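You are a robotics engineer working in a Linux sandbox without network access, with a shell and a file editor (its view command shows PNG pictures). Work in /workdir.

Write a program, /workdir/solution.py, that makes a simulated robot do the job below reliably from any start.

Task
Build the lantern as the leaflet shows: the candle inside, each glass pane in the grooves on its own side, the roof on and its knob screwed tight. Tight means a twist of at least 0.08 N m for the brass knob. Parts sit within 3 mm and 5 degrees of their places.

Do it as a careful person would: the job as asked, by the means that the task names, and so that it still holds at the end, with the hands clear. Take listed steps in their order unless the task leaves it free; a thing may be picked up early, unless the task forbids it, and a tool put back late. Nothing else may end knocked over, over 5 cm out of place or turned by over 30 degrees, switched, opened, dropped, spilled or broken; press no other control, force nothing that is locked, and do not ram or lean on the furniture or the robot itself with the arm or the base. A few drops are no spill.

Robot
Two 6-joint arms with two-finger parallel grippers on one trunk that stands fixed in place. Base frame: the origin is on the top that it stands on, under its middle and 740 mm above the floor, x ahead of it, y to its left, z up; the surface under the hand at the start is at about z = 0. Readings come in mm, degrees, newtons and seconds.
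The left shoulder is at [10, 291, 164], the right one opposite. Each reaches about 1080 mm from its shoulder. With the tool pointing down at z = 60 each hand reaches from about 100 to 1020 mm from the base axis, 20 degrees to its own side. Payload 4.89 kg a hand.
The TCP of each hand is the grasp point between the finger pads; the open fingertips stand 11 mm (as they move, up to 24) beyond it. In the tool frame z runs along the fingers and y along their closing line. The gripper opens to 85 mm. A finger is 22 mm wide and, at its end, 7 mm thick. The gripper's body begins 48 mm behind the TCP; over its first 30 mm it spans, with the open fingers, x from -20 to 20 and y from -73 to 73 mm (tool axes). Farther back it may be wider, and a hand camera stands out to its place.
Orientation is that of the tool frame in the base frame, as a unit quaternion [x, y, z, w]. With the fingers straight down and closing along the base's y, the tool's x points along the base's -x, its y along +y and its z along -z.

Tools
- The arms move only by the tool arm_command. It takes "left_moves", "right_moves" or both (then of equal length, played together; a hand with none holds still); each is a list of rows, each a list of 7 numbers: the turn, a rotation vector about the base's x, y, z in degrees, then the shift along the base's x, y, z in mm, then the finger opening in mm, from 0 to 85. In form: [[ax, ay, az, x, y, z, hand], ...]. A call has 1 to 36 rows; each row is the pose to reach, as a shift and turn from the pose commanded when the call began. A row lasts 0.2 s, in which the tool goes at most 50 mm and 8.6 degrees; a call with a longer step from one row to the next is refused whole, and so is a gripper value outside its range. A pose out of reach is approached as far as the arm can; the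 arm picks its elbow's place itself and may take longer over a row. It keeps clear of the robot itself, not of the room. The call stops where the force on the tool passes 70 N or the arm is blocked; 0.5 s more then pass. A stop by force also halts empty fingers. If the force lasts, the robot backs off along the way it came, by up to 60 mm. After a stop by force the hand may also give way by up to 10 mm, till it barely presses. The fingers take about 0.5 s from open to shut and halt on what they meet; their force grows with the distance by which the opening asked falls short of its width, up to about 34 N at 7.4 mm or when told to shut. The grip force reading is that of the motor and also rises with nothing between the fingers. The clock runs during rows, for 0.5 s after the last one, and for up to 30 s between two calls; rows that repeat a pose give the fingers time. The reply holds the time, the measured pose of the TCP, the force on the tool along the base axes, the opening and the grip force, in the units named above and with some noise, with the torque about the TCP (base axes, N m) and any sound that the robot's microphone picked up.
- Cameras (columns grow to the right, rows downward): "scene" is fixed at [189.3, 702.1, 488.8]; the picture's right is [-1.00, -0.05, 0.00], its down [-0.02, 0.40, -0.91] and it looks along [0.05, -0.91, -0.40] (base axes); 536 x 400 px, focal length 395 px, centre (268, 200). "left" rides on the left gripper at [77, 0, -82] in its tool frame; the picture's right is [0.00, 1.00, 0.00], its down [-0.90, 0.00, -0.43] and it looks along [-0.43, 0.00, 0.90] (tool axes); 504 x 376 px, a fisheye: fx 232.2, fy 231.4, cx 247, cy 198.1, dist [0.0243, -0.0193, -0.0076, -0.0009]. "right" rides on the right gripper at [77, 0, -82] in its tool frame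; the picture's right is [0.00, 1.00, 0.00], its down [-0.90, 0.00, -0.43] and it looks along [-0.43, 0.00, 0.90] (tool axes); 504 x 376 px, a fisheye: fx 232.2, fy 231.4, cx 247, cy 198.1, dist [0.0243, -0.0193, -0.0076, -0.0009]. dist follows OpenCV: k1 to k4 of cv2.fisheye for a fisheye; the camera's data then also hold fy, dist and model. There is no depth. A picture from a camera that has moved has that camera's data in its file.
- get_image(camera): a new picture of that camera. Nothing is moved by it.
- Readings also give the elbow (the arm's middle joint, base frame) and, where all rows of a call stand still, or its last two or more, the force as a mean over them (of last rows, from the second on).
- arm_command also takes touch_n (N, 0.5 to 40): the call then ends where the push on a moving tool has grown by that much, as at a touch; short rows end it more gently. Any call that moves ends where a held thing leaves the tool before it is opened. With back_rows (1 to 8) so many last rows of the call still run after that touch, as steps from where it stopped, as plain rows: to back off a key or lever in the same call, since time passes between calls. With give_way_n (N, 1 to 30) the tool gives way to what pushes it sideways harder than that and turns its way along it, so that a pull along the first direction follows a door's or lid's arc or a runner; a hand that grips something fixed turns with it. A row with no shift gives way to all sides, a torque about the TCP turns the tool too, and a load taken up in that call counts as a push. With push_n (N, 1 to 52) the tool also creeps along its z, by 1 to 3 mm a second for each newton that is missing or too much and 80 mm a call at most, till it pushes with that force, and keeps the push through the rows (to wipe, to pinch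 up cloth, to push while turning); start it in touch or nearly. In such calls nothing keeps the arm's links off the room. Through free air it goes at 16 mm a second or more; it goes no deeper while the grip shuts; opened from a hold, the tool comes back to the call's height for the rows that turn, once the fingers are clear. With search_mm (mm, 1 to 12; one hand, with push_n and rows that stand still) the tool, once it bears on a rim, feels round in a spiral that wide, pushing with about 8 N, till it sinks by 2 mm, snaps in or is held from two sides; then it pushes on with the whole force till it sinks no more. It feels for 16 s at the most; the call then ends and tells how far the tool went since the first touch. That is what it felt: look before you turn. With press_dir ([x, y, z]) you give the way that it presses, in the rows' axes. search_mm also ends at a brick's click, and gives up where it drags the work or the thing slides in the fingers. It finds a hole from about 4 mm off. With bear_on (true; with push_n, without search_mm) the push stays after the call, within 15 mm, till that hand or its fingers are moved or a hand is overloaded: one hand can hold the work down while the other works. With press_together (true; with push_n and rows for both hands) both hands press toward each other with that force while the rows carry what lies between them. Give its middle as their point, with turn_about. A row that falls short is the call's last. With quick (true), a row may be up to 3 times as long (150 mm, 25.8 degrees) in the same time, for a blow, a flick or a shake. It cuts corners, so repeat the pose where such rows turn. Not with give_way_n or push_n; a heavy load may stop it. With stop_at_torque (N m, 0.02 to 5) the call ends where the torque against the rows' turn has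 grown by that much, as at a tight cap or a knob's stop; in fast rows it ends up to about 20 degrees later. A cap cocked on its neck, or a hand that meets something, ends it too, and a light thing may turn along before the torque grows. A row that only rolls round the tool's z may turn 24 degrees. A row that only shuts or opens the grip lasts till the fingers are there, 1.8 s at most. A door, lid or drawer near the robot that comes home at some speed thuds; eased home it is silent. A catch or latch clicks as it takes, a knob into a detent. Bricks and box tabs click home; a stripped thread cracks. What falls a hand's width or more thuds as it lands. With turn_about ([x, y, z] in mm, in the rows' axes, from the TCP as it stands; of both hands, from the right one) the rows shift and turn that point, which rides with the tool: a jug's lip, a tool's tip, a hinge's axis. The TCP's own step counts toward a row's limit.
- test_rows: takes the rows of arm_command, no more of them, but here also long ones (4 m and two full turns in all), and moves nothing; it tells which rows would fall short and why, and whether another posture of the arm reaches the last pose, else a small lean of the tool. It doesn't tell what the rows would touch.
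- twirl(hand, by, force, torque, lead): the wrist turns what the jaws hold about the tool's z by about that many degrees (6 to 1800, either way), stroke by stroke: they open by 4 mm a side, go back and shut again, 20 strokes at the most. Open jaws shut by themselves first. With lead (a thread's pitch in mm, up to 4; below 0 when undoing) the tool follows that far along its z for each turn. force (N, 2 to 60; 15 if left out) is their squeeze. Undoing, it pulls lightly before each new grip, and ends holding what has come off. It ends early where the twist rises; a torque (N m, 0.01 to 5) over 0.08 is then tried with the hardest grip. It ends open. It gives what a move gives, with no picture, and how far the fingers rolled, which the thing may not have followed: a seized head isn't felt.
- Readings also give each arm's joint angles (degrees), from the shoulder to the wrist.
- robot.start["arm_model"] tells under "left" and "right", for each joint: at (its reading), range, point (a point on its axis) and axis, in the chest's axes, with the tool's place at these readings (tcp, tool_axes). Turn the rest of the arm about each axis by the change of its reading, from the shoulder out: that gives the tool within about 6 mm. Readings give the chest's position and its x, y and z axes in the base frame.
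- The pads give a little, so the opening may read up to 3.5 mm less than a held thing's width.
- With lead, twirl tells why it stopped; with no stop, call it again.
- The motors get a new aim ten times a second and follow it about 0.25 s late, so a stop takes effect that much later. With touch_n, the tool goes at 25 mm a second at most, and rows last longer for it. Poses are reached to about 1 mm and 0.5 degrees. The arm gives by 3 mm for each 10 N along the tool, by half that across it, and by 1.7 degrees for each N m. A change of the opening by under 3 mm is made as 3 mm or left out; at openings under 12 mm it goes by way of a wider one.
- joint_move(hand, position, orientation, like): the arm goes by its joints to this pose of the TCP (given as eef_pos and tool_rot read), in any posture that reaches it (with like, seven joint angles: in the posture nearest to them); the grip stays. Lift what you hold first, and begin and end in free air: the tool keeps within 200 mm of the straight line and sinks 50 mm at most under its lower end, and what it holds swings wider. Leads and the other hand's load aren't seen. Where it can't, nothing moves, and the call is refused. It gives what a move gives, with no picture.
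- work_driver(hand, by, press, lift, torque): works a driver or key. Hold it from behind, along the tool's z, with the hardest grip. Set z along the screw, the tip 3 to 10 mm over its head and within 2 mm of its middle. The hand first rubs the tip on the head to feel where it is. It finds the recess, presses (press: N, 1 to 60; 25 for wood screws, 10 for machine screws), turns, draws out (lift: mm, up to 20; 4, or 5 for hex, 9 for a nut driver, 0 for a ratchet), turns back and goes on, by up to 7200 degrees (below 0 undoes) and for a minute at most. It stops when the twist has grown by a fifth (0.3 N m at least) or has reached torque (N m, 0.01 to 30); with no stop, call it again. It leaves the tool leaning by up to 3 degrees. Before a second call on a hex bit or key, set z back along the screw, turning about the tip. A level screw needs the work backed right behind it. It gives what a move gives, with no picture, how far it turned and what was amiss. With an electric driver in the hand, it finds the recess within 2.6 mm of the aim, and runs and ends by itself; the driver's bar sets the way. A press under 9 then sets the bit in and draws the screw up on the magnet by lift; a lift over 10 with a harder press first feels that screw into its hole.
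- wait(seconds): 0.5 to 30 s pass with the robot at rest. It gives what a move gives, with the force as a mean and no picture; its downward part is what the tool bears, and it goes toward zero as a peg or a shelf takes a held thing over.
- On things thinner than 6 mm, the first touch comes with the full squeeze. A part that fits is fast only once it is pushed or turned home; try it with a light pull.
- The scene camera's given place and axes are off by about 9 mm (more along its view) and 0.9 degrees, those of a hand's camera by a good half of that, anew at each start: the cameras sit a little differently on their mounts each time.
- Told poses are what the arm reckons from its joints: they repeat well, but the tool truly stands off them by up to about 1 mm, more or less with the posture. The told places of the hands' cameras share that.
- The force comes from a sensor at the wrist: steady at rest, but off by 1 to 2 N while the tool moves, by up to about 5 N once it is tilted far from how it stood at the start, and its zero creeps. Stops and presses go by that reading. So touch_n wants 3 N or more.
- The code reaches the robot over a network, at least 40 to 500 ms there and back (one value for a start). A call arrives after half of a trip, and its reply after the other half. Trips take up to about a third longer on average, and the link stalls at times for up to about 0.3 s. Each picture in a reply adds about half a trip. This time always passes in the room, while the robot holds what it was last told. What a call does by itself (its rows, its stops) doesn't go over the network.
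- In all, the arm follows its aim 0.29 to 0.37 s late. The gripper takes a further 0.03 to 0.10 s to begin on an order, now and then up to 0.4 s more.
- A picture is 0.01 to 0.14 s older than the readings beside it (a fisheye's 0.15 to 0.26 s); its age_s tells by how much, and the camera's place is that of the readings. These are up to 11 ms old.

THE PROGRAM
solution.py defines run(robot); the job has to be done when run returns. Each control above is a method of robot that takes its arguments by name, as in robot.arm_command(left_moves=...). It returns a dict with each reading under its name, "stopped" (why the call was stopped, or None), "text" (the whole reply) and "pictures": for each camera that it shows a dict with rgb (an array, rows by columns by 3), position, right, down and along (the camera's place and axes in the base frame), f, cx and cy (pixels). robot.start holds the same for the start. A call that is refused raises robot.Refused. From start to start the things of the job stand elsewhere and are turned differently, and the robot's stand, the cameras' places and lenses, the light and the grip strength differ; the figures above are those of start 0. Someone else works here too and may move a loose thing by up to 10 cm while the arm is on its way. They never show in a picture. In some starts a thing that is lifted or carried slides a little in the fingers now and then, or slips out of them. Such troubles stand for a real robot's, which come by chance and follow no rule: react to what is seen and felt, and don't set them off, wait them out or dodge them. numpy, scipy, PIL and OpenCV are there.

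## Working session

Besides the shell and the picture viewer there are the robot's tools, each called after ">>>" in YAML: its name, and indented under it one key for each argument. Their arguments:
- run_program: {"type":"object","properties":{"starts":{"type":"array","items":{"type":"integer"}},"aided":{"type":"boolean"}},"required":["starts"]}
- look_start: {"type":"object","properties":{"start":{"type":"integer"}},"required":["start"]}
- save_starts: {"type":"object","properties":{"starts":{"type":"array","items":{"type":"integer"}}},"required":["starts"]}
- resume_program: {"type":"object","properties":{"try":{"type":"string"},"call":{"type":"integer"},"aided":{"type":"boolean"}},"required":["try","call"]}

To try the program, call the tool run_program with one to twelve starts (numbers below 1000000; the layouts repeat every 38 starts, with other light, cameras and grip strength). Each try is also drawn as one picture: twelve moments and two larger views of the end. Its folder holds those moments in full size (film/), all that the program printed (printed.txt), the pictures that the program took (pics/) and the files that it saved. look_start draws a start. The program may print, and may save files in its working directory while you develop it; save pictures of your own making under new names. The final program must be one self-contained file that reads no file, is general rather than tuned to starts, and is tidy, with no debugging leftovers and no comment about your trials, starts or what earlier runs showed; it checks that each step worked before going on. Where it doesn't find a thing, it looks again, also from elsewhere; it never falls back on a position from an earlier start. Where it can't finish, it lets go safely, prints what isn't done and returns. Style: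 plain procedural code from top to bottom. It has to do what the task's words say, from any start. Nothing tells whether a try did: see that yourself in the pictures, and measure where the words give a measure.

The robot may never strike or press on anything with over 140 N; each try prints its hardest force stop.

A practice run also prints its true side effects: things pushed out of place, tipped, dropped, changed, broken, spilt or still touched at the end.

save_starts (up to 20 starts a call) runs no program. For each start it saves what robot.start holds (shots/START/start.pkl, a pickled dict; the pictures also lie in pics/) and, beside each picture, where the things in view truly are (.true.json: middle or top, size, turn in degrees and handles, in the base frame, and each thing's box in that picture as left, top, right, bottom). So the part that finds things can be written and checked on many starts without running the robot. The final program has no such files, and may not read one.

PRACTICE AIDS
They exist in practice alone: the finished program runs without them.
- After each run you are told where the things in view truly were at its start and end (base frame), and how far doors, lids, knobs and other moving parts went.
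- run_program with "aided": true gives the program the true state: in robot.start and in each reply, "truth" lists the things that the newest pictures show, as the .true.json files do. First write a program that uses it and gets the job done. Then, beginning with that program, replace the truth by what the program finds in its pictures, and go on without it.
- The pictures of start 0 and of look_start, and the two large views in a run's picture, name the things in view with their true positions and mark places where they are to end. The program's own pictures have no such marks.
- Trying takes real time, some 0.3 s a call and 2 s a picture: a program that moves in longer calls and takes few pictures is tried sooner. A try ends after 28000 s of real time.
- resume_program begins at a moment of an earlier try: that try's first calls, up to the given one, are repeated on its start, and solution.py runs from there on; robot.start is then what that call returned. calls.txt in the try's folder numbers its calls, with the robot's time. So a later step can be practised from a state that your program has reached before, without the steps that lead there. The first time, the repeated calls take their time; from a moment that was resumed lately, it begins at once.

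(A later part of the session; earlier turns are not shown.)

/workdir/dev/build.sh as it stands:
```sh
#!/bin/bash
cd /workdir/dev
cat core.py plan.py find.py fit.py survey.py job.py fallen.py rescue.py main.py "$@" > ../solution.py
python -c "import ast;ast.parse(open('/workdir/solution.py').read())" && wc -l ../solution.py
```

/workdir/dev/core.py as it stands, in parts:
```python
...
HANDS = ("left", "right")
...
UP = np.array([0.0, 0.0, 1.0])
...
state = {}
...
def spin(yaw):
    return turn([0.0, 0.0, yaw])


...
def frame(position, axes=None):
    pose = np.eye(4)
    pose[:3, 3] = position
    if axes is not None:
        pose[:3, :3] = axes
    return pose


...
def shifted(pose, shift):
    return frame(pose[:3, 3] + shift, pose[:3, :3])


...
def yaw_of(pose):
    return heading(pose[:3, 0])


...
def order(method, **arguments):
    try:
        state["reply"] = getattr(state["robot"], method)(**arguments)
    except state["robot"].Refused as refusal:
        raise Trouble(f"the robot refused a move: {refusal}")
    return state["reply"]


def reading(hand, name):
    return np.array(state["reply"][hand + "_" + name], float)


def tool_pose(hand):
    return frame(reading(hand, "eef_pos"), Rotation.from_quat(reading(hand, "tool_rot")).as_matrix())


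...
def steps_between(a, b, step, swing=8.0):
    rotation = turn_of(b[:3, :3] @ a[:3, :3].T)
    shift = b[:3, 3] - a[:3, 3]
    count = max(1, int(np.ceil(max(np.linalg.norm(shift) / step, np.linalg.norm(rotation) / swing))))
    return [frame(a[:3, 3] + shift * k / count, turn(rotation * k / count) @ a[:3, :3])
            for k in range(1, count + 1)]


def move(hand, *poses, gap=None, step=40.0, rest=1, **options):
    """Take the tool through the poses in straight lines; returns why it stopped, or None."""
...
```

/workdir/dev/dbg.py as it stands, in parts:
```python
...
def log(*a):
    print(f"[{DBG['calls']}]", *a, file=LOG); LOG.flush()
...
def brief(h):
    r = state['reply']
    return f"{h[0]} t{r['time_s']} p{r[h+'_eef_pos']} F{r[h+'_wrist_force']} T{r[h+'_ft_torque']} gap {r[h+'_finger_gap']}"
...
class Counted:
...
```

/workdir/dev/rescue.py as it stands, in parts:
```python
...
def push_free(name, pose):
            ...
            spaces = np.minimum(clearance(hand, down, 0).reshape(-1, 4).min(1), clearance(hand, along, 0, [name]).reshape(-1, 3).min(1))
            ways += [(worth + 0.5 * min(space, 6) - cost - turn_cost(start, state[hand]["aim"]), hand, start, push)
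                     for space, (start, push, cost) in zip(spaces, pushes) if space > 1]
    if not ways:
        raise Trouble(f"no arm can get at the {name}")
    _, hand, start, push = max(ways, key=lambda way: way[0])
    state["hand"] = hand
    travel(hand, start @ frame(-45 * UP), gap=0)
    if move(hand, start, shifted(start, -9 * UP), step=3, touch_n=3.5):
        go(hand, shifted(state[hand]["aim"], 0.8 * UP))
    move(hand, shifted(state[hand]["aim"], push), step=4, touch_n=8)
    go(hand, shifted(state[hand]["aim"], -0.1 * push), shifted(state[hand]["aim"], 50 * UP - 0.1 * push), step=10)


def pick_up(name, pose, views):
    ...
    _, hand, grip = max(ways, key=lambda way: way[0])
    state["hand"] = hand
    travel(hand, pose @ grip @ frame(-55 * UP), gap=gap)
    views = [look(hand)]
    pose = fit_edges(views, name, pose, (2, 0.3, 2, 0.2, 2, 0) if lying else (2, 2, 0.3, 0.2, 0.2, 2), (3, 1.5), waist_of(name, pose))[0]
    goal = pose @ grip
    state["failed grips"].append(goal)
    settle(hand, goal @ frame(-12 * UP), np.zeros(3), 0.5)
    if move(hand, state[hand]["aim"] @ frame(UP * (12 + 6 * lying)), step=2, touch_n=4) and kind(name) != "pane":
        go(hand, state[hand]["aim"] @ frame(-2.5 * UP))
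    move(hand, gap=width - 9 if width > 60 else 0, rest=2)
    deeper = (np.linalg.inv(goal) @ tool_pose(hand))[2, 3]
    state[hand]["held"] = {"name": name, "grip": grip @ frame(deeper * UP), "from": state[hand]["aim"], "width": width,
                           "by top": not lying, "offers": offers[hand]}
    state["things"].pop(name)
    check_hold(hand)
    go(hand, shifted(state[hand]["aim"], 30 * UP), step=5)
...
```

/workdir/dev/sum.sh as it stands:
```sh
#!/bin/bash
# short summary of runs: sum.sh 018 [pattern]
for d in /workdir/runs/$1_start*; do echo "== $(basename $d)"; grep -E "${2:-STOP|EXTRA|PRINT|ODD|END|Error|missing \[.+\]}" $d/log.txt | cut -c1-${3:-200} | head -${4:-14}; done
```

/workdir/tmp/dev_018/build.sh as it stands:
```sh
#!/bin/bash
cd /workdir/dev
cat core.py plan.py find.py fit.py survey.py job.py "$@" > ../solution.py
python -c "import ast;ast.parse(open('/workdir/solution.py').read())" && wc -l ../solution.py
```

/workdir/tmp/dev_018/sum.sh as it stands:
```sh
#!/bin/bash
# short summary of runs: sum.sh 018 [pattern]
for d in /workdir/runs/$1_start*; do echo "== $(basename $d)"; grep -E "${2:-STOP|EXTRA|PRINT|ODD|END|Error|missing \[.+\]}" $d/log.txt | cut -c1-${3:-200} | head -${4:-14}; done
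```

```bash
cd /workdir; cut -c1-330 runs/046_start33/log.txt | grep -v "head pan"
```

```text
[0] l t514.6 p[289.5, 207.0, 73.1] F[0.3, 0.3, -0.4] T[-0.04, 0.03, 0.02] gap 0.0 lean 0.0 [ 0.  0. -1.] [17.5, -15.2, 0.0, 146.6, 131.4, 90.0, -87.4]
[1] None l t518.7 p[289.8, 207.2, 28.0] F[-0.2, 0.1, -0.5] T[-0.01, -0.05, 0.01] gap 0.0
[2] None l t519.9 p[289.6, 207.0, 27.0] F[-0.1, 0.2, -0.4] T[-0.04, -0.02, 0.01] gap 0.0
[3] None l t521.0 p[289.7, 207.1, 26.0] F[0.4, 0.1, -0.5] T[-0.02, 0.04, 0.01] gap 0.0
[4] None l t522.1 p[289.7, 206.9, 24.8] F[0.3, 0.5, -0.2] T[-0.06, 0.02, 0.01] gap 0.0
[5] None l t523.2 p[289.9, 207.0, 23.7] F[0.2, 0.2, -0.3] T[-0.03, 0.02, 0.02] gap 0.0
[6] stopped in row 2 (left hand): the force on the tool changed by as much l t524.3 p[290.0, 206.9, 23.7] F[0.3, 0.3, 0.3] T[-0.07, 0.02, 0.02] gap 0.0
```

```bash
cd /workdir/dev; cat ed.py
python - <<'EOF'
import re
p='/workdir/dev/rescue.py'; s=open(p).read()
a='''    if move(hand, start, shifted(start, -9 * UP), step=3, touch_n=3.5):'''
b='''    if move(hand, start, *steps_between(start, shifted(start, -9 * UP), 1), step=3, touch_n=3.5):'''
assert a in s; s=s.replace(a,b)
a='''frame(UP * (12 + 6 * lying)), step=2, touch_n=4)'''
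b='''frame(UP * (12 + 6 * lying)), step=1, touch_n=4)'''
assert a in s; s=s.replace(a,b)
open(p,'w').write(s)
EOF
./build.sh dbg.py
```

```text
def sub(f, *pairs):
    s=open(f'/workdir/dev/{f}.py').read()
    for a,b in zip(pairs[::2],pairs[1::2]):
        assert s.count(a)==1,(f,a,s.count(a)); s=s.replace(a,b)
    open(f'/workdir/dev/{f}.py','w').write(s)
def func(f, name, new):
    import re
    s=open(f'/workdir/dev/{f}.py').read()
    a=s.index(f'def {name}(')
    m=re.search(r'\n\n\n(?=\S)', s[a:])
    b=a+m.start()+1 if m else len(s)
    open(f'/workdir/dev/{f}.py','w').write(s[:a]+new.strip('\n')+'\n'+s[b:] if new.strip() else s[:a]+s[b+2:])
1911 ../solution.py
```

>>> run_program:
  starts: [122,123,124,125,126,127,128,129,130,131,132,133]
  aided: true

```text
start 122: the program ran to its end; ended at 1208 s after 574 calls; force stops 0; side effects: none; picture: runs/047_start122/film.png
truly, at the start (base frame, mm): lantern base middle [257.0, 10.0, 15.0], turned 3.0 degrees; grooved post middle [365.0, -178.0, 71.0], turned 93.0 degrees; grooved post middle [368.0, -225.0, 71.0], turned -177.0 degrees; grooved post middle [371.0, -273.0, 71.0], turned 93.0 degrees; grooved post middle [374.0, -321.0, 71.0], turned -177.0 degrees; battery candle middle [281.0, -101.0, 17.0], turned 22.0 degrees; glass pane middle [268.0, 212.0, 60.0], turned -62.0 degrees; glass pane middle [397.0, 267.0, 60.0], turned -77.0 degrees; glass pane middle [215.0, 312.0, 60.0], turned -62.0 degrees; glass pane middle [426.0, 156.0, 60.0], turned -77.0 degrees; copper roof middle [198.0, -242.0, 32.0], turned 17.0 degrees; brass knob middle [444.0, -138.0, 13.0], turned -143.0 degrees; lantern leaflet middle [644.0, 44.0, 133.0], turned -84.0 degrees; pane holder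 middle [411.0, 211.0, 10.0], turned -77.0 degrees; post holder middle [369.0, -249.0, 11.0], turned -87.0 degrees; pane holder middle [240.0, 261.0, 10.0], turned -62.0 degrees
truly, at the end (base frame, mm): lantern base middle [256.0, 10.0, 15.0], turned -4.0 degrees; grooved post middle [298.0, -39.0, 69.0], turned 87.0 degrees; grooved post middle [215.0, 58.0, 69.0], turned -94.0 degrees; grooved post middle [208.0, -32.0, 69.0], turned -4.0 degrees; glass pane middle [252.0, -35.0, 76.0], turned 176.0 degrees; glass pane middle [211.0, 13.0, 76.0], turned -94.0 degrees; copper roof middle [256.0, 9.0, 157.0], turned 87.0 degrees; brass knob middle [256.0, 9.0, 191.0], turned -143.0 degrees

start 123: the program ran to its end; ended at 1018 s after 562 calls; force stops 0; side effects: none; picture: runs/047_start123/film.png
truly, at the start (base frame, mm): lantern base middle [358.0, 46.0, 15.0], turned 107.0 degrees; grooved post middle [414.0, -137.0, 71.0], turned 72.0 degrees; grooved post middle [399.0, -182.0, 71.0], turned 162.0 degrees; grooved post middle [385.0, -228.0, 71.0], turned 72.0 degrees; grooved post middle [370.0, -274.0, 71.0], turned 162.0 degrees; battery candle middle [164.0, 77.0, 17.0], turned 48.0 degrees; glass pane middle [186.0, 179.0, 60.0], turned -101.0 degrees; glass pane middle [334.0, 316.0, 60.0], turned -97.0 degrees; glass pane middle [208.0, 290.0, 60.0], turned -101.0 degrees; glass pane middle [323.0, 203.0, 60.0], turned -97.0 degrees; copper roof middle [95.0, -164.0, 32.0], turned -151.0 degrees; brass knob middle [239.0, 20.0, 13.0], turned 85.0 degrees; lantern leaflet middle [609.0, 56.0, 133.0], turned -82.0 degrees; post holder middle [392.0, -205.0, 11.0], turned -108.0 degrees; pane holder middle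 [329.0, 260.0, 10.0], turned -97.0 degrees; pane holder middle [195.0, 235.0, 10.0], turned -101.0 degrees
truly, at the end (base frame, mm): lantern base middle [358.0, 46.0, 15.0], turned 107.0 degrees; grooved post middle [388.0, 102.0, 69.0], turned -163.0 degrees; grooved post middle [414.0, 16.0, 69.0], turned 108.0 degrees; grooved post middle [329.0, -11.0, 69.0], turned 17.0 degrees; grooved post middle [302.0, 75.0, 69.0], turned -72.0 degrees; battery candle middle [359.0, 45.0, 39.0], turned 67.0 degrees; glass pane middle [372.0, 3.0, 76.0], turned 18.0 degrees; glass pane middle [401.0, 60.0, 76.0], turned 107.0 degrees; glass pane middle [344.0, 89.0, 76.0], turned -162.0 degrees; glass pane middle [315.0, 32.0, 76.0], turned 107.0 degrees; copper roof middle [358.0, 46.0, 157.0], turned -72.0 degrees; brass knob middle [358.0, 46.0, 191.0], turned 110.0 degrees

start 124: the program ran to its end; ended at 949 s after 510 calls; force stops 0; side effects: none; picture: runs/047_start124/film.png
truly, at the start (base frame, mm): lantern base middle [262.0, 1.0, 15.0], turned -101.0 degrees; grooved post middle [350.0, -159.0, 71.0], turned 110.0 degrees; grooved post middle [367.0, -204.0, 71.0], turned -160.0 degrees; grooved post middle [383.0, -249.0, 71.0], turned 110.0 degrees; grooved post middle [400.0, -294.0, 71.0], turned -160.0 degrees; battery candle middle [380.0, 26.0, 17.0], turned 0.0 degrees; glass pane middle [188.0, 261.0, 60.0], turned -110.0 degrees; glass pane middle [386.0, 303.0, 60.0], turned -95.0 degrees; glass pane middle [227.0, 368.0, 60.0], turned -110.0 degrees; glass pane middle [378.0, 189.0, 60.0], turned -95.0 degrees; copper roof middle [232.0, -245.0, 32.0], turned 93.0 degrees; brass knob middle [403.0, -45.0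, 13.0], turned 6.0 degrees; post holder middle [375.0, -227.0, 11.0], turned -70.0 degrees; lantern leaflet middle [578.0, 129.0, 133.0], turned -94.0 degrees; pane holder middle [382.0, 246.0, 10.0], turned -95.0 degrees; pane holder middle [206.0, 315.0, 10.0], turned -110.0 degrees
truly, at the end (base frame, mm): lantern base middle [262.0, 2.0, 15.0], turned -103.0 degrees; grooved post middle [296.0, -52.0, 69.0], turned 77.0 degrees; grooved post middle [229.0, 56.0, 69.0], turned -103.0 degrees; grooved post middle [316.0, 35.0, 69.0], turned 167.0 degrees; grooved post middle [208.0, -32.0, 69.0], turned -13.0 degrees; battery candle middle [262.0, 2.0, 39.0], turned 16.0 degrees; glass pane middle [306.0, -8.0, 76.0], turned 77.0 degrees; glass pane middle [272.0, 45.0, 76.0], turned 167.0 degrees; glass pane middle [218.0, 12.0, 76.0], turned -103.0 degrees; glass pane middle [252.0, -42.0, 76.0], turned 167.0 degrees; copper roof middle [262.0, 2.0, 157.0], turned 78.0 degrees; brass knob middle [262.0, 2.0, 191.0], turned 88.0 degrees

start 125: the program ran to its end; ended at 1278 s after 553 calls; force stops 0; side effects: none; picture: runs/047_start125/film.png
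truly, at the start (base frame, mm): lantern base middle [170.0, 163.0, 15.0], turned 142.0 degrees; grooved post middle [326.0, -62.0, 71.0], turned 93.0 degrees; grooved post middle [329.0, -110.0, 71.0], turned -177.0 degrees; grooved post middle [332.0, -158.0, 71.0], turned 93.0 degrees; grooved post middle [334.0, -206.0, 71.0], turned -177.0 degrees; battery candle middle [398.0, -294.0, 17.0], turned -16.0 degrees; glass pane middle [277.0, 319.0, 60.0], turned -88.0 degrees; glass pane middle [404.0, 251.0, 60.0], turned -109.0 degrees; glass pane middle [273.0, 433.0, 60.0], turned -88.0 degrees; glass pane middle [369.0, 143.0, 60.0], turned -109.0 degrees; copper roof middle [139.0, -122.0, 32.0], turned 133.0 degrees; brass knob middle [378.0, 32.0, 13.0], turned -63.0 degrees; lantern leaflet middle [600.0, 126.0, 133.0], turned -98.0 degrees; pane holder middle [387.0, 197.0, 10.0], turned -109.0 degrees; post holder middle [330.0, -134.0, 11.0], turned -87.0 degrees; picture slat middle [415.0, 885.0, 54.0], turned -90.0 degrees
truly, at the end (base frame, mm): lantern base middle [170.0, 163.0, 15.0], turned 141.0 degrees; grooved post middle [163.0, 226.0, 69.0], turned -129.0 degrees; grooved post middle [107.0, 156.0, 69.0], turned -38.0 degrees; grooved post middle [178.0, 99.0, 69.0], turned 52.0 degrees; grooved post middle [234.0, 170.0, 69.0], turned 142.0 degrees; battery candle middle [170.0, 163.0, 39.0], turned -24.0 degrees; glass pane middle [206.0, 135.0, 76.0], turned -128.0 degrees; glass pane middle [198.0, 198.0, 76.0], turned 142.0 degrees; glass pane middle [135.0, 191.0, 76.0], turned 52.0 degrees; glass pane middle [142.0, 128.0, 76.0], turned 142.0 degrees; copper roof middle [171.0, 163.0, 157.0], turned 142.0 degrees; brass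 knob middle [171.0, 163.0, 191.0], turned -68.0 degrees

start 126: the program ran to its end; ended at 954 s after 509 calls; force stops 0; side effects: none; picture: runs/047_start126/film.png
truly, at the start (base frame, mm): lantern base middle [187.0, -64.0, 15.0], turned -82.0 degrees; grooved post middle [438.0, -78.0, 71.0], turned 76.0 degrees; grooved post middle [427.0, -124.0, 71.0], turned 166.0 degrees; grooved post middle [416.0, -171.0, 71.0], turned 76.0 degrees; grooved post middle [404.0, -218.0, 71.0], turned 166.0 degrees; battery candle middle [114.0, -190.0, 17.0], turned -109.0 degrees; glass pane middle [234.0, 167.0, 60.0], turned -65.0 degrees; glass pane middle [389.0, 178.0, 60.0], turned -73.0 degrees; glass pane middle [185.0, 270.0, 60.0], turned -65.0 degrees; glass pane middle [425.0, 70.0, 60.0], turned -73.0 degrees; copper roof middle [272.0, -326.0, 32.0], turned 102.0 degrees; brass knob middle [85.0, -128.0, 13.0], turned -151.0 degrees; lantern leaflet middle [637.0, 47.0, 133.0], turned -101.0 degrees; pane holder middle [407.0, 124.0, 10.0], turned -73.0 degrees; post holder middle [421.0, -148.0, 11.0], turned -104.0 degrees; pane holder middle [208.0, 218.0, 10.0], turned -65.0 degrees
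truly, at the end (base frame, mm): lantern base middle [187.0, -63.0, 15.0], turned -88.0 degrees; grooved post middle [140.0, -20.0, 69.0], turned -88.0 degrees; grooved post middle [230.0, -17.0, 69.0], turned -178.0 degrees; grooved post middle [143.0, -110.0, 69.0], turned 3.0 degrees; grooved post middle [233.0, -107.0, 69.0], turned 93.0 degrees; battery candle middle [187.0, -64.0, 39.0], turned -108.0 degrees; glass pane middle [188.0, -109.0, 76.0], turned -178.0 degrees; glass pane middle [232.0, -62.0, 76.0], turned -88.0 degrees; glass pane middle [141.0, -65.0, 76.0], turned -88.0 degrees; copper roof middle [186.0, -64.0, 157.0], turned -178.0 degrees; brass knob middle [186.0, -64.0, 191.0], turned -145.0 degrees

start 127: the program ran to its end; ended at 1257 s after 546 calls; force stops 0; side effects: none; picture: runs/047_start127/film.png
truly, at the start (base frame, mm): lantern base middle [314.0, 53.0, 15.0], turned 130.0 degrees; grooved post middle [382.0, -115.0, 71.0], turned 84.0 degrees; grooved post middle [377.0, -163.0, 71.0], turned 174.0 degrees; grooved post middle [373.0, -211.0, 71.0], turned 84.0 degrees; grooved post middle [368.0, -259.0, 71.0], turned 174.0 degrees; battery candle middle [534.0, -289.0, 17.0], turned -136.0 degrees; glass pane middle [108.0, 170.0, 60.0], turned -105.0 degrees; glass pane middle [409.0, 351.0, 60.0], turned -91.0 degrees; glass pane middle [137.0, 280.0, 60.0], turned -105.0 degrees; glass pane middle [409.0, 237.0, 60.0], turned -91.0 degrees; copper roof middle [248.0, -214.0, 32.0], turned 84.0 degrees; brass knob middle [107.0, 27.0, 13.0], turned -156.0 degrees; pane holder middle [409.0, 294.0, 10.0], turned -91.0 degrees; lantern leaflet middle [608.0, 54.0, 133.0], turned -92.0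 degrees; post holder middle [375.0, -187.0, 11.0], turned -96.0 degrees; pane holder middle [121.0, 225.0, 10.0], turned -105.0 degrees
truly, at the end (base frame, mm): lantern base middle [313.0, 56.0, 15.0], turned 122.0 degrees; grooved post middle [298.0, -6.0, 69.0], turned 32.0 degrees; grooved post middle [251.0, 70.0, 69.0], turned -58.0 degrees; glass pane middle [275.0, 32.0, 76.0], turned 122.0 degrees; copper roof middle [313.0, 56.0, 157.0], turned 123.0 degrees; brass knob middle [313.0, 56.0, 191.0], turned 60.0 degrees

start 128: the program ran to its end; ended at 1050 s after 585 calls; force stops 0; side effects: none; picture: runs/047_start128/film.png
truly, at the start (base frame, mm): lantern base middle [235.0, 67.0, 15.0], turned -88.0 degrees; grooved post middle [465.0, -53.0, 71.0], turned 73.0 degrees; grooved post middle [450.0, -99.0, 71.0], turned 163.0 degrees; grooved post middle [436.0, -145.0, 71.0], turned 73.0 degrees; grooved post middle [422.0, -191.0, 71.0], turned 163.0 degrees; battery candle middle [196.0, 196.0, 17.0], turned -14.0 degrees; glass pane middle [227.0, 305.0, 60.0], turned -74.0 degrees; glass pane middle [335.0, 410.0, 60.0], turned -96.0 degrees; glass pane middle [195.0, 415.0, 60.0], turned -74.0 degrees; glass pane middle [326.0, 296.0, 60.0], turned -96.0 degrees; copper roof middle [92.0, -238.0, 32.0], turned -28.0 degrees; brass knob middle [364.0, 196.0, 13.0], turned -121.0 degrees; lantern leaflet middle [640.0, 48.0, 133.0], turned -86.0 degrees; pane holder middle [331.0, 353.0, 10.0], turned -96.0 degrees; post holder middle [443.0, -122.0, 11.0], turned -107.0 degrees; pane holder middle [210.0, 359.0, 10.0], turned -74.0 degrees
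truly, at the end (base frame, mm): lantern base middle [235.0, 67.0, 15.0], turned -88.0 degrees; grooved post middle [192.0, 20.0, 69.0], turned 3.0 degrees; grooved post middle [281.0, 23.0, 69.0], turned 92.0 degrees; grooved post middle [188.0, 110.0, 69.0], turned -88.0 degrees; grooved post middle [278.0, 113.0, 69.0], turned -177.0 degrees; battery candle middle [235.0, 67.0, 39.0], turned -11.0 degrees; glass pane middle [237.0, 22.0, 76.0], turned -178.0 degrees; glass pane middle [280.0, 69.0, 76.0], turned 92.0 degrees; glass pane middle [233.0, 112.0, 76.0], turned -178.0 degrees; glass pane middle [190.0, 65.0, 76.0], turned 93.0 degrees; copper roof middle [235.0, 67.0, 157.0], turned 3.0 degrees; brass knob middle [235.0, 67.0, 191.0], turned -51.0 degrees

start 129: the program ran to its end; ended at 937 s after 523 calls; force stops 0; side effects: none; picture: runs/047_start129/film.png
truly, at the start (base frame, mm): lantern base middle [319.0, -15.0, 15.0], turned 76.0 degrees; grooved post middle [406.0, -174.0, 71.0], turned 76.0 degrees; grooved post middle [394.0, -220.0, 71.0], turned 166.0 degrees; grooved post middle [382.0, -267.0, 71.0], turned 76.0 degrees; grooved post middle [370.0, -313.0, 71.0], turned 166.0 degrees; glass pane middle [240.0, 175.0, 60.0], turned -105.0 degrees; glass pane middle [436.0, 250.0, 60.0], turned -84.0 degrees; glass pane middle [269.0, 286.0, 60.0], turned -105.0 degrees; glass pane middle [452.0, 137.0, 60.0], turned -84.0 degrees; copper roof middle [227.0, -345.0, 32.0], turned 20.0 degrees; brass knob middle [458.0, -412.0, 13.0], turned -136.0 degrees; lantern leaflet middle [622.0, -95.0, 133.0], turned -96.0 degrees; post holder middle [388.0, -243.0, 11.0], turned -104.0 degrees; pane holder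 middle [444.0, 194.0, 10.0], turned -84.0 degrees
truly, at the end (base frame, mm): lantern base middle [317.0, -15.0, 15.0], turned 68.0 degrees; grooved post middle [342.0, -74.0, 69.0], turned 69.0 degrees; grooved post middle [258.0, -41.0, 69.0], turned -21.0 degrees; grooved post middle [292.0, 43.0, 69.0], turned -112.0 degrees; glass pane middle [300.0, -57.0, 76.0], turned 158.0 degrees; copper roof middle [317.0, -15.0, 157.0], turned 69.0 degrees; brass knob middle [317.0, -15.0, 191.0], turned -124.0 degrees

start 130: the program ran to its end; ended at 993 s after 509 calls; force stops 0; side effects: none; picture: runs/047_start130/film.png
truly, at the start (base frame, mm): lantern base middle [220.0, -55.0, 15.0], turned -129.0 degrees; grooved post middle [388.0, -199.0, 71.0], turned 86.0 degrees; grooved post middle [384.0, -247.0, 71.0], turned 176.0 degrees; grooved post middle [380.0, -295.0, 71.0], turned 86.0 degrees; grooved post middle [376.0, -343.0, 71.0], turned 176.0 degrees; battery candle middle [349.0, -33.0, 17.0], turned -59.0 degrees; glass pane middle [180.0, 149.0, 60.0], turned -88.0 degrees; glass pane middle [427.0, 180.0, 60.0], turned -83.0 degrees; glass pane middle [177.0, 263.0, 60.0], turned -88.0 degrees; glass pane middle [445.0, 67.0, 60.0], turned -83.0 degrees; copper roof middle [253.0, -256.0, 32.0], turned 169.0 degrees; brass knob middle [342.0, 37.0, 13.0], turned 18.0 degrees; pane holder middle [436.0, 124.0, 10.0], turned -83.0 degrees; lantern leaflet middle [623.0, -39.0, 133.0], turned -90.0 degrees; post holder middle [382.0, -271.0, 11.0], turned -94.0 degrees
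truly, at the end (base frame, mm): lantern base middle [220.0, -55.0, 15.0], turned -134.0 degrees; grooved post middle [283.0, -53.0, 69.0], turned 137.0 degrees; grooved post middle [218.0, 9.0, 69.0], turned -134.0 degrees; grooved post middle [221.0, -118.0, 69.0], turned 47.0 degrees; grooved post middle [156.0, -56.0, 69.0], turned -43.0 degrees; battery candle middle [219.0, -55.0, 39.0], turned -74.0 degrees; glass pane middle [252.0, -86.0, 76.0], turned -133.0 degrees; glass pane middle [250.0, -22.0, 76.0], turned 137.0 degrees; glass pane middle [186.0, -24.0, 76.0], turned 47.0 degrees; glass pane middle [188.0, -87.0, 76.0], turned 137.0 degrees; copper roof middle [219.0, -55.0, 157.0], turned 137.0 degrees; brass knob middle [219.0, -55.0, 191.0], turned 8.0 degrees

start 131: the program ran to its end; ended at 1155 s after 613 calls; force stops 0; side effects: none; picture: runs/047_start131/film.png
truly, at the start (base frame, mm): lantern base middle [306.0, 20.0, 15.0], turned -149.0 degrees; grooved post middle [430.0, -113.0, 71.0], turned 71.0 degrees; grooved post middle [414.0, -158.0, 71.0], turned 161.0 degrees; grooved post middle [399.0, -204.0, 71.0], turned 71.0 degrees; grooved post middle [383.0, -249.0, 71.0], turned 161.0 degrees; battery candle middle [188.0, 155.0, 17.0], turned -29.0 degrees; glass pane middle [265.0, 256.0, 60.0], turned -62.0 degrees; glass pane middle [381.0, 370.0, 60.0], turned -92.0 degrees; glass pane middle [211.0, 357.0, 60.0], turned -62.0 degrees; glass pane middle [380.0, 256.0, 60.0], turned -92.0 degrees; copper roof middle [252.0, -266.0, 32.0], turned 11.0 degrees; brass knob middle [430.0, 120.0, 13.0], turned -28.0 degrees; lantern leaflet middle [609.0, 11.0, 133.0], turned -97.0 degrees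; post holder middle [407.0, -181.0, 11.0], turned -109.0 degrees; pane holder middle [381.0, 313.0, 10.0], turned -92.0 degrees
truly, at the end (base frame, mm): lantern base middle [307.0, 19.0, 15.0], turned -154.0 degrees; grooved post middle [286.0, -41.0, 69.0], turned 26.0 degrees; grooved post middle [367.0, -2.0, 69.0], turned 117.0 degrees; grooved post middle [328.0, 79.0, 69.0], turned -154.0 degrees; grooved post middle [247.0, 39.0, 69.0], turned -64.0 degrees; battery candle middle [306.0, 19.0, 39.0], turned -63.0 degrees; glass pane middle [326.0, -22.0, 76.0], turned 26.0 degrees; glass pane middle [347.0, 38.0, 76.0], turned 116.0 degrees; glass pane middle [266.0, -1.0, 76.0], turned 116.0 degrees; copper roof middle [307.0, 18.0, 157.0], turned 117.0 degrees; brass knob middle [307.0, 18.0, 191.0], turned -177.0 degrees

start 132: the program ran to its end; ended at 1005 s after 571 calls; force stops 0; side effects: none; picture: runs/047_start132/film.png
truly, at the start (base frame, mm): lantern base middle [262.0, -36.0, 15.0], turned 145.0 degrees; grooved post middle [370.0, -222.0, 71.0], turned 103.0 degrees; grooved post middle [381.0, -268.0, 71.0], turned -167.0 degrees; grooved post middle [392.0, -315.0, 71.0], turned 103.0 degrees; grooved post middle [403.0, -362.0, 71.0], turned -167.0 degrees; battery candle middle [451.0, -88.0, 17.0], turned -128.0 degrees; glass pane middle [251.0, 169.0, 60.0], turned -89.0 degrees; glass pane middle [449.0, 257.0, 60.0], turned -89.0 degrees; glass pane middle [249.0, 283.0, 60.0], turned -89.0 degrees; glass pane middle [454.0, 143.0, 60.0], turned -89.0 degrees; copper roof middle [110.0, -247.0, 32.0], turned 121.0 degrees; brass knob middle [552.0, -338.0, 13.0], turned 81.0 degrees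; lantern leaflet middle [639.0, 35.0, 133.0], turned -92.0 degrees; pane holder middle [451.0, 200.0, 10.0], turned -89.0 degrees; post holder middle [387.0, -292.0, 11.0], turned -77.0 degrees; pane holder middle [249.0, 226.0, 10.0], turned -89.0 degrees
truly, at the end (base frame, mm): lantern base middle [261.0, -36.0, 15.0], turned 136.0 degrees; grooved post middle [324.0, -35.0, 69.0], turned 136.0 degrees; grooved post middle [260.0, 28.0, 69.0], turned -133.0 degrees; glass pane middle [229.0, -68.0, 76.0], turned 136.0 degrees; copper roof middle [261.0, -36.0, 157.0], turned 137.0 degrees; brass knob middle [261.0, -36.0, 191.0], turned 141.0 degrees

start 133: the program ran to its end; ended at 1025 s after 516 calls; force stops 0; side effects: none; picture: runs/047_start133/film.png
truly, at the start (base frame, mm): lantern base middle [107.0, 167.0, 15.0], turned -1.0 degrees; grooved post middle [324.0, -86.0, 71.0], turned 93.0 degrees; grooved post middle [326.0, -134.0, 71.0], turned -177.0 degrees; grooved post middle [328.0, -182.0, 71.0], turned 93.0 degrees; grooved post middle [331.0, -230.0, 71.0], turned -177.0 degrees; battery candle middle [252.0, 33.0, 17.0], turned 168.0 degrees; glass pane middle [229.0, 267.0, 60.0], turned -89.0 degrees; glass pane middle [348.0, 316.0, 60.0], turned -95.0 degrees; glass pane middle [228.0, 381.0, 60.0], turned -89.0 degrees; glass pane middle [341.0, 202.0, 60.0], turned -95.0 degrees; copper roof middle [88.0, -167.0, 32.0], turned -143.0 degrees; brass knob middle [211.0, 91.0, 13.0], turned 77.0 degrees; lantern leaflet middle [536.0, 75.0, 133.0], turned -82.0 degrees; pane holder middle [227.0, 324.0, 10.0], turned -89.0 degrees; pane holder middle [344.0, 259.0, 10.0], turned -95.0 degrees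; post holder middle [327.0, -158.0, 11.0], turned -87.0 degrees
truly, at the end (base frame, mm): lantern base middle [108.0, 167.0, 15.0], turned -1.0 degrees; grooved post middle [153.0, 211.0, 69.0], turned 180.0 degrees; grooved post middle [62.0, 123.0, 69.0], turned 0.0 degrees; grooved post middle [152.0, 122.0, 69.0], turned 89.0 degrees; grooved post middle [63.0, 212.0, 69.0], turned -91.0 degrees; battery candle middle [108.0, 166.0, 39.0], turned 169.0 degrees; glass pane middle [107.0, 122.0, 76.0], turned -1.0 degrees; glass pane middle [108.0, 212.0, 76.0], turned 0.0 degrees; copper roof middle [108.0, 167.0, 157.0], turned 90.0 degrees; brass knob middle [108.0, 167.0, 191.0], turned 80.0 degrees
```

```bash
cd /workdir; dev/sum.sh 047 "STOP arm|PRINT |ODD|crash|Error|missing \[.+\]|twirl" 170 12 | grep -v "head pan"; ls runs/047_start122 | head -5
```

```text
== 047_start122
[419] STOP arm_command stopped in row 6 (left hand): the held thing left the tool; the commanded pose is now the measured one
[419] PRINT At the roof: the left arm stopped: stopped in row 6 (left hand): the held thing left the tool; the commanded pose is now the measured one.
[547] EXTRA twirl {'fingers rolled': 900.0, 'strokes': 6}
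[561] EXTRA twirl {'fingers rolled': 900.0, 'strokes': 6}
[571] STOP twirl the twist at the wrist rose to the torque asked for
[571] EXTRA twirl {'fingers rolled': 358.0, 'strokes': 4}
[574] PRINT The lantern is built and its knob is tight.
== 047_start123
[76] PRINT At the candle: the candle is not where it was.
[541] EXTRA twirl {'fingers rolled': 900.0, 'strokes': 6}
[549] EXTRA twirl {'fingers rolled': 900.0, 'strokes': 6}
[559] STOP twirl the twist at the wrist rose to the torque asked for
[559] EXTRA twirl {'fingers rolled': 327.0, 'strokes': 4}
[562] PRINT The lantern is built and its knob is tight.
== 047_start124
[492] EXTRA twirl {'fingers rolled': 900.0, 'strokes': 7}
[499] EXTRA twirl {'fingers rolled': 900.0, 'strokes': 7}
[507] STOP twirl the twist at the wrist rose to the torque asked for
[507] EXTRA twirl {'fingers rolled': 354.0, 'strokes': 5}
[510] PRINT The lantern is built and its knob is tight.
== 047_start125
[342] PRINT At the green: no free way for the left arm.
[529] EXTRA twirl {'fingers rolled': 900.0, 'strokes': 7}
[536] EXTRA twirl {'fingers rolled': 900.0, 'strokes': 7}
[550] STOP twirl the twist at the wrist rose to the torque asked for
[550] EXTRA twirl {'fingers rolled': 358.0, 'strokes': 4}
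[553] PRINT The lantern is built and its knob is tight.
== 047_start126
[485] EXTRA twirl {'fingers rolled': 900.0, 'strokes': 6}
[493] EXTRA twirl {'fingers rolled': 900.0, 'strokes': 7}
[506] STOP twirl the twist at the wrist rose to the torque asked for
[506] EXTRA twirl {'fingers rolled': 356.0, 'strokes': 5}
[509] PRINT The lantern is built and its knob is tight.
== 047_start127
[520] EXTRA twirl {'fingers rolled': 900.0, 'strokes': 6}
[534] EXTRA twirl {'fingers rolled': 900.0, 'strokes': 6}
[543] STOP twirl the twist at the wrist rose to the torque asked for
[543] EXTRA twirl {'fingers rolled': 346.0, 'strokes': 4}
[546] PRINT The lantern is built and its knob is tight.
== 047_start128
[273] PRINT At the red: the left arm stopped: it fell short.
[560] EXTRA twirl {'fingers rolled': 900.0, 'strokes': 7}
[574] EXTRA twirl {'fingers rolled': 900.0, 'strokes': 6}
[582] STOP twirl the twist at the wrist rose to the torque asked for
[582] EXTRA twirl {'fingers rolled': 348.0, 'strokes': 5}
[585] PRINT The lantern is built and its knob is tight.
== 047_start129
[494] EXTRA twirl {'fingers rolled': 900.0, 'strokes': 7}
[507] EXTRA twirl {'fingers rolled': 900.0, 'strokes': 7}
[520] STOP twirl the twist at the wrist rose to the torque asked for
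[520] EXTRA twirl {'fingers rolled': 339.0, 'strokes': 5}
[523] PRINT The lantern is built and its knob is tight.
== 047_start130
[483] EXTRA twirl {'fingers rolled': 900.0, 'strokes': 6}
[492] EXTRA twirl {'fingers rolled': 900.0, 'strokes': 6}
[506] STOP twirl the twist at the wrist rose to the torque asked for
[506] EXTRA twirl {'fingers rolled': 352.0, 'strokes': 4}
[509] PRINT The lantern is built and its knob is tight.
== 047_start131
[237] STOP arm_command stopped in row 18 (left hand): the held thing left the tool; the commanded pose is now the measured one
[237] PRINT At the post 4: the left arm stopped: stopped in row 18 (left hand): the held thing left the tool; the commanded pose is now the measured one.
[255]   ODD {'name': 'grooved post', 'centre': [330.0, -190.0, 22.0], 'size': [16.0, 16.0, 130.0], 'yaw': 161.0, 'tilt': 78, 'foot_top_z': [-1.0, 44.0]}
[273]   ODD {'name': 'grooved post', 'centre': [330.0, -190.0, 22.0], 'size': [16.0, 16.0, 130.0], 'yaw': 161.0, 'tilt': 78, 'foot_top_z': [-1.0, 44.0]}
[273] missing ['post 4']
[593] EXTRA twirl {'fingers rolled': 900.0, 'strokes': 6}
[602] EXTRA twirl {'fingers rolled': 900.0, 'strokes': 6}
[610] STOP twirl the twist at the wrist rose to the torque asked for
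[610] EXTRA twirl {'fingers rolled': 325.0, 'strokes': 4}
[613] PRINT The lantern is built and its knob is tight.
== 047_start132
[464] PRINT At the knob: the knob is not where it was.
[546] EXTRA twirl {'fingers rolled': 900.0, 'strokes': 6}
[560] EXTRA twirl {'fingers rolled': 900.0, 'strokes': 6}
[568] STOP twirl the twist at the wrist rose to the torque asked for
[568] EXTRA twirl {'fingers rolled': 338.0, 'strokes': 5}
[571] PRINT The lantern is built and its knob is tight.
== 047_start133
[499] EXTRA twirl {'fingers rolled': 900.0, 'strokes': 7}
[506] EXTRA twirl {'fingers rolled': 900.0, 'strokes': 7}
[513] STOP twirl the twist at the wrist rose to the torque asked for
[513] EXTRA twirl {'fingers rolled': 343.0, 'strokes': 5}
[516] PRINT The lantern is built and its knob is tight.
calls.txt
film
film.png
log.txt
pics
```

View /workdir/start0/pics/000_scene.png

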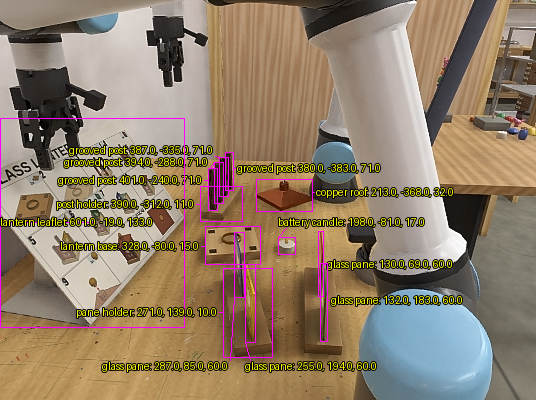

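View /workdir/runs/047_start123/film.png

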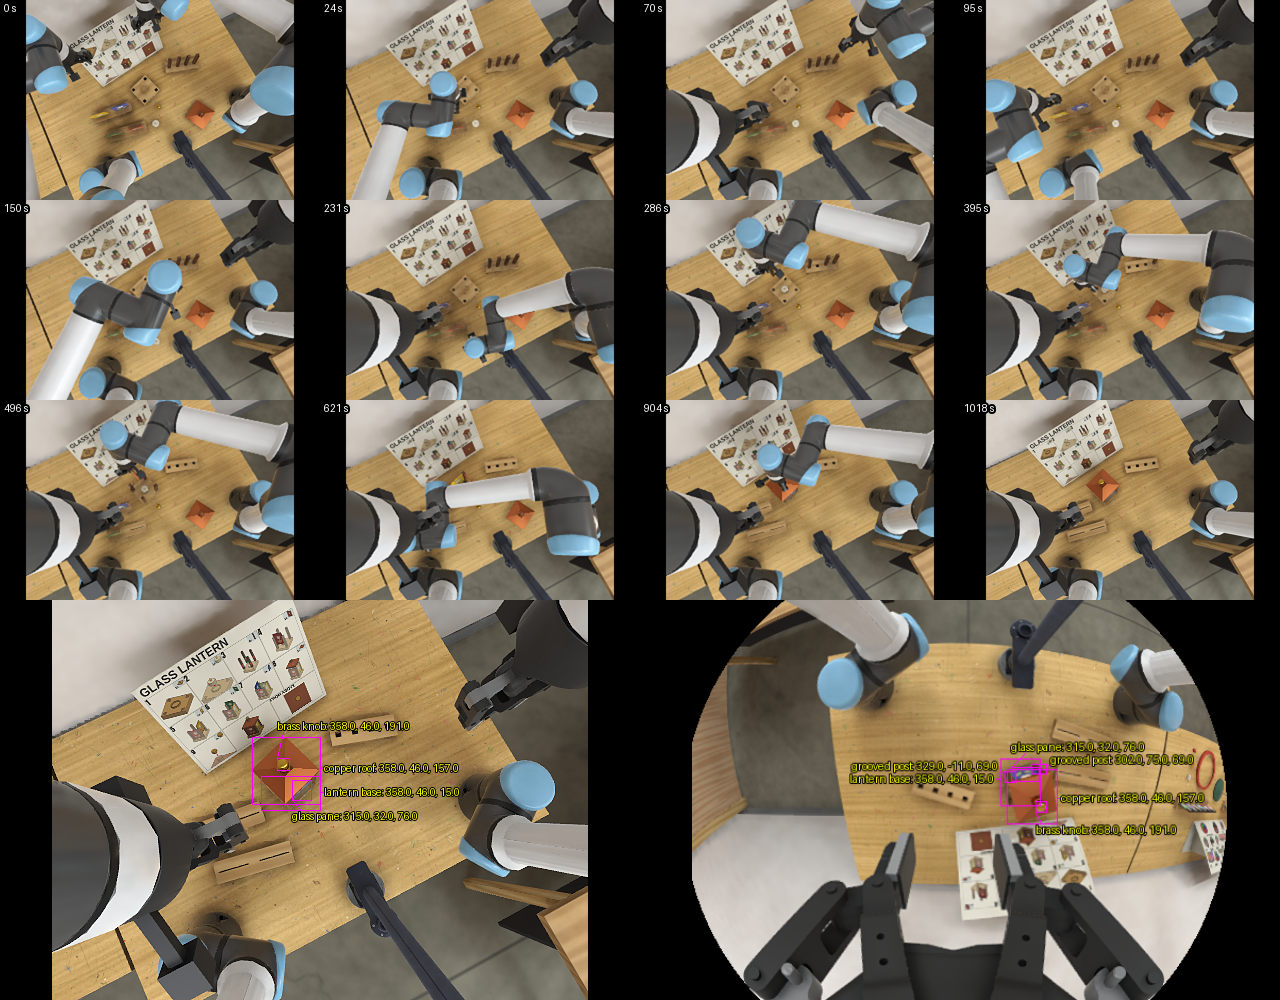

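```bash
cd /workdir; ls tmp pics | head -80; cat dev/lib.py
```

```text
pics:

tmp:
P4.pkl
a.png
b.png
c.png
caldata.pkl
dev_018
ends.pkl
fallen.pkl
leaf.png
m0.png
m1.png
m2.png
p1.txt
p2.txt
pc.pkl
s0_left.png
s0_right.png
s0_scene.png
s1_left.png
s1_right.png
s1_scene.png
sv38.pkl
sv39.pkl
sv40.pkl
sv41.pkl
sv42.pkl
sv43.pkl
sv44.pkl
sv45.pkl
sv46.pkl
sv47.pkl
sv48.pkl
sv49.pkl
t.py
import sys, pickle, json, glob
sys.path.insert(0, '/workdir/dev')
from core import *
from PIL import Image
np.set_printoptions(suppress=True, linewidth=200, precision=2)
def ld(f): return pickle.load(open(f, 'rb'))
def save(im, name='a'): Image.fromarray(np.clip(im, 0, 255).astype(np.uint8)).save(f'/workdir/tmp/{name}.png')
def tile(ims, cols):
    ims = [i if i.ndim == 3 else np.dstack([i] * 3) for i in ims]
    h = max(i.shape[0] for i in ims); w = max(i.shape[1] for i in ims)
    W = np.zeros((h * ((len(ims) + cols - 1) // cols), w * cols, 3), np.uint8)
    for k, i in enumerate(ims): W[k // cols * h:k // cols * h + i.shape[0], k % cols * w:k % cols * w + i.shape[1]] = np.clip(i, 0, 255)
    return W
def zoom(view, centre, half, s=6, pts=(), colour=(0, 255, 0)):
    c = np.round(project(view, centre)).astype(int)
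    M = np.array([[s, 0, (half - c[0]) * s], [0, s, (half - c[1]) * s]], float)
    im = cv2.warpAffine(view['rgb'], M, (2 * half * s, 2 * half * s), flags=cv2.INTER_CUBIC)
    for p in (project(view, pts) if len(pts) else []):
        q = M @ np.r_[p, 1]
        if abs(q).max() < 1e4: cv2.circle(im, tuple(np.round(q * 16).astype(int)), 16, colour, -1, cv2.LINE_AA, 4)
    return im
def things(s):
    seen = {}
    for f in glob.glob(f'/workdir/shots/{s}/pics/*.true.json'):
        d = json.load(open(f))
        for t in (d if isinstance(d, list) else d.get('things', d)):
            seen[(t['name'], tuple(t['centre']))] = t
    return [t for k, t in sorted(seen.items())]
def load_modules(g, *names):
    for f in names: exec(open(f'/workdir/dev/{f}.py').read(), g)
def fitpic(k=0, half=None, s=None, size=400):
    views, seen, pose, values = state['last_fit']
    view, pts, pix, nrm = seen[k]
    m = project(view, apply(pose, pts)); c = (m.min(0) + m.max(0)) / 2
    half = half or np.ptp(m, axis=0).max() / 2 + 8; s = size / 2 / half
    M = np.array([[s, 0, (half - c[0]) * s], [0, s, (half - c[1]) * s]], float)
    im = cv2.warpAffine(view['rgb'], M, (size, size), flags=cv2.INTER_CUBIC)
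    for P, col in ((pix, (255, 0, 255)), (m, (0, 255, 0))):
        for p in P: cv2.circle(im, tuple(np.round(M @ np.r_[p, 1] * 16).astype(int)), 10, col, -1, cv2.LINE_AA, 4)
    return im
def load_all(g): load_modules(g, 'plan', 'find', 'fit', 'survey', 'job', 'fallen', 'rescue', 'main')
def lv(run, n):
    v = ld(f'/workdir/runs/{run}/v{n:03d}.pkl'); state.update(v.pop('state')); return v
def ps(p): return f"{np.round(p[:3,3],2)} y{yaw_of(p):.2f} l{np.round(np.degrees(p[:2,2]),2)}"
def gam(im, g=0.65): return 255 * (np.clip(im, 0, 255) / 255.) ** g
```

View /workdir/tmp/leaf.png

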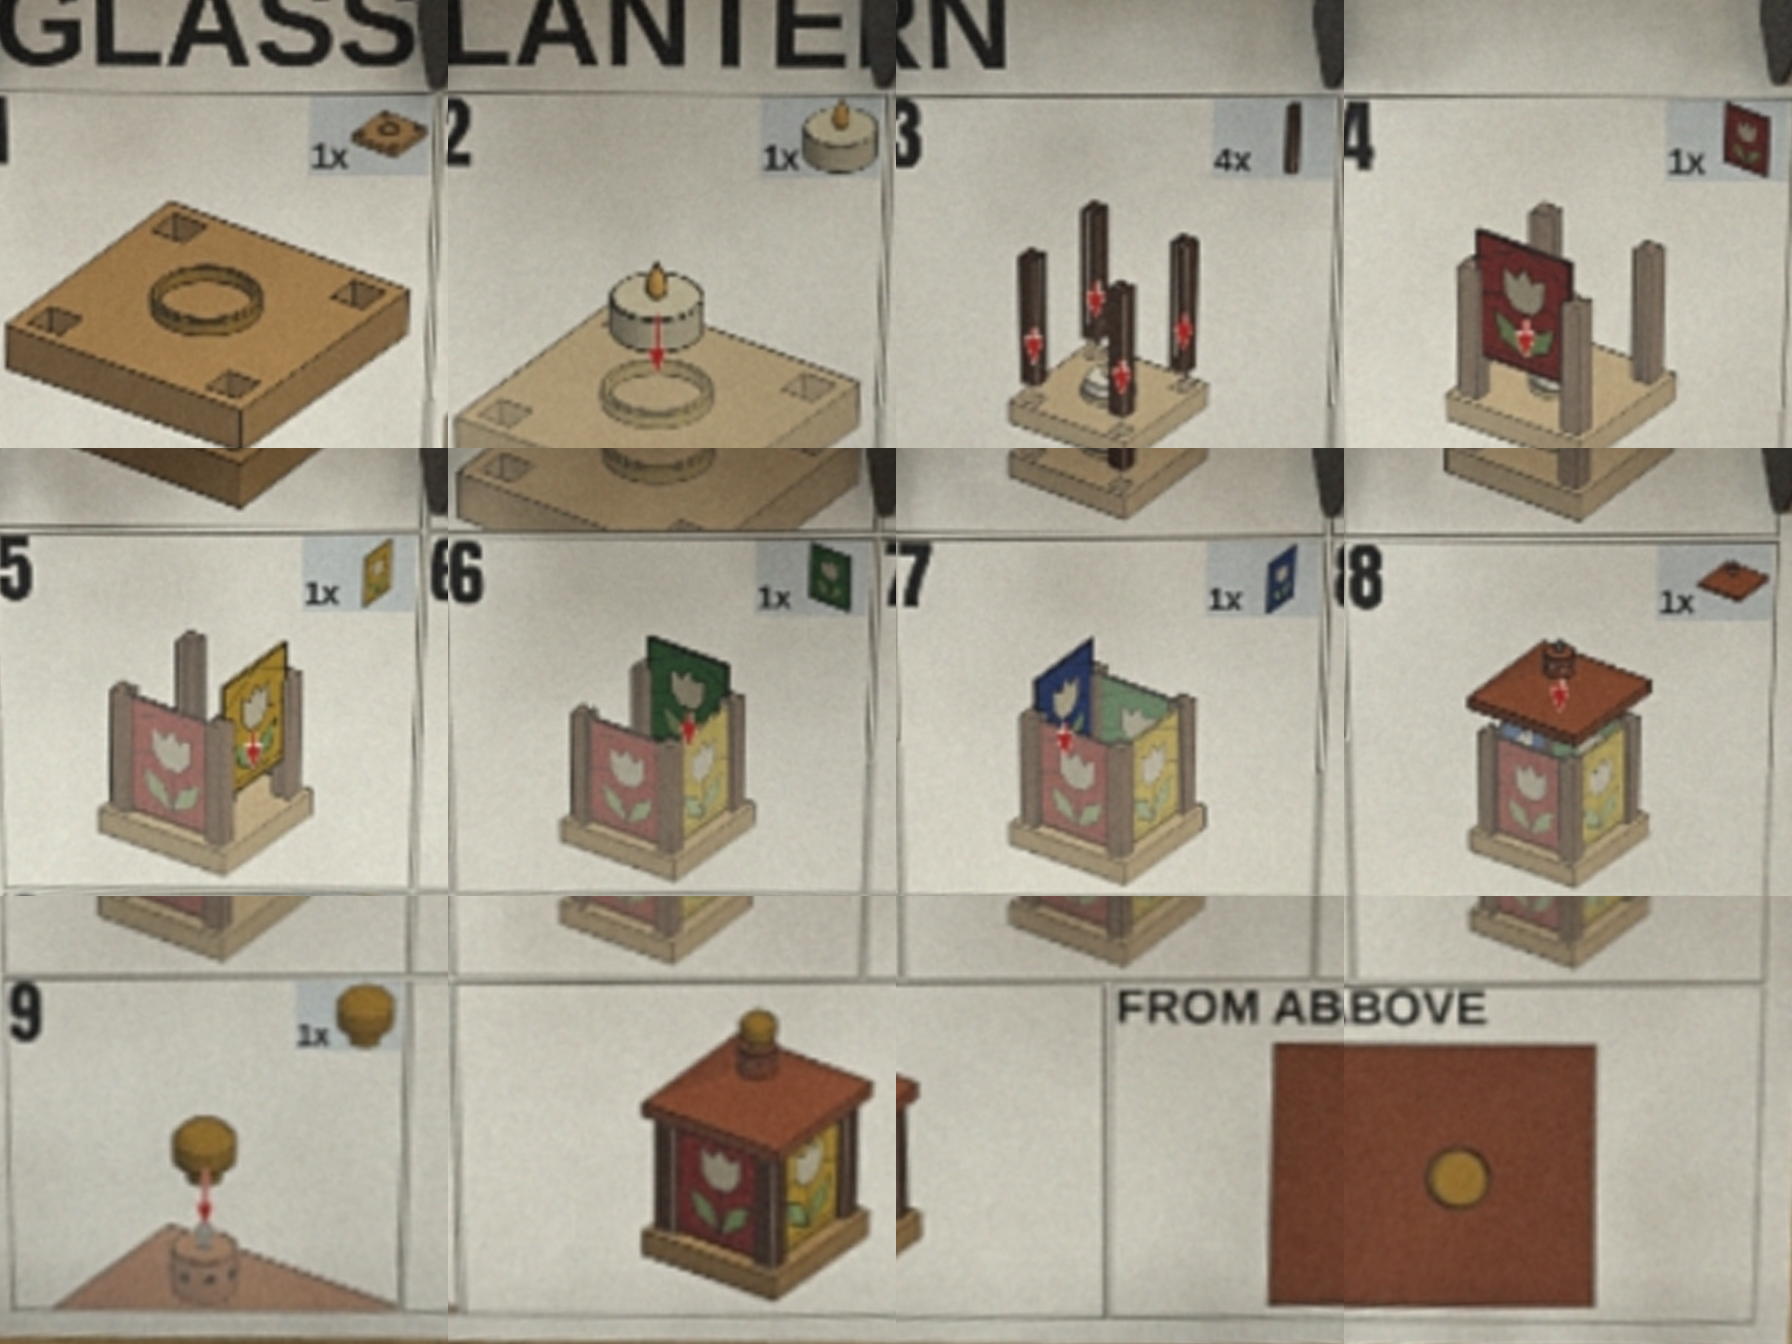

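```bash
cd /workdir; grep -n "twirl" runs/047_start123/calls.txt; grep -n twirl runs/047_start128/calls.txt; cat > dev/z.py <<'EOF'
def run(robot):
    robot=Counted(robot)
    state.update(robot=robot, reply=robot.start)
    h=min(HANDS,key=lambda h: tool_pose(h)[2,3]); p=tool_pose(h); state[h]={'aim':p,'gap':float(reading(h,'finger_gap'))}
    log(robot.start['text'][-900:])
    log(brief(h))
    move(h,gap=0,rest=3); order('wait',seconds=1); log('shut',brief(h))
    for k in range(14):
        a=state[h]['aim']
        move(h,frame(a[:3,3],spin(1.0)@a[:3,:3]),rest=2); log(k+1,f"yaw {yaw_of(tool_pose(h)):.2f}",brief(h))
    move(h,gap=45,rest=3)
    move(h,shifted(state[h]['aim'],60*UP))
EOF
dev/build.sh dbg.py z.py
```

```text
541:541 903.8 s twirl
549:549 969.6 s twirl
559:559 1011.9 s twirl
560:560 927.2 s twirl
574:574 995.4 s twirl
582:582 1044.1 s twirl
1923 ../solution.py
```

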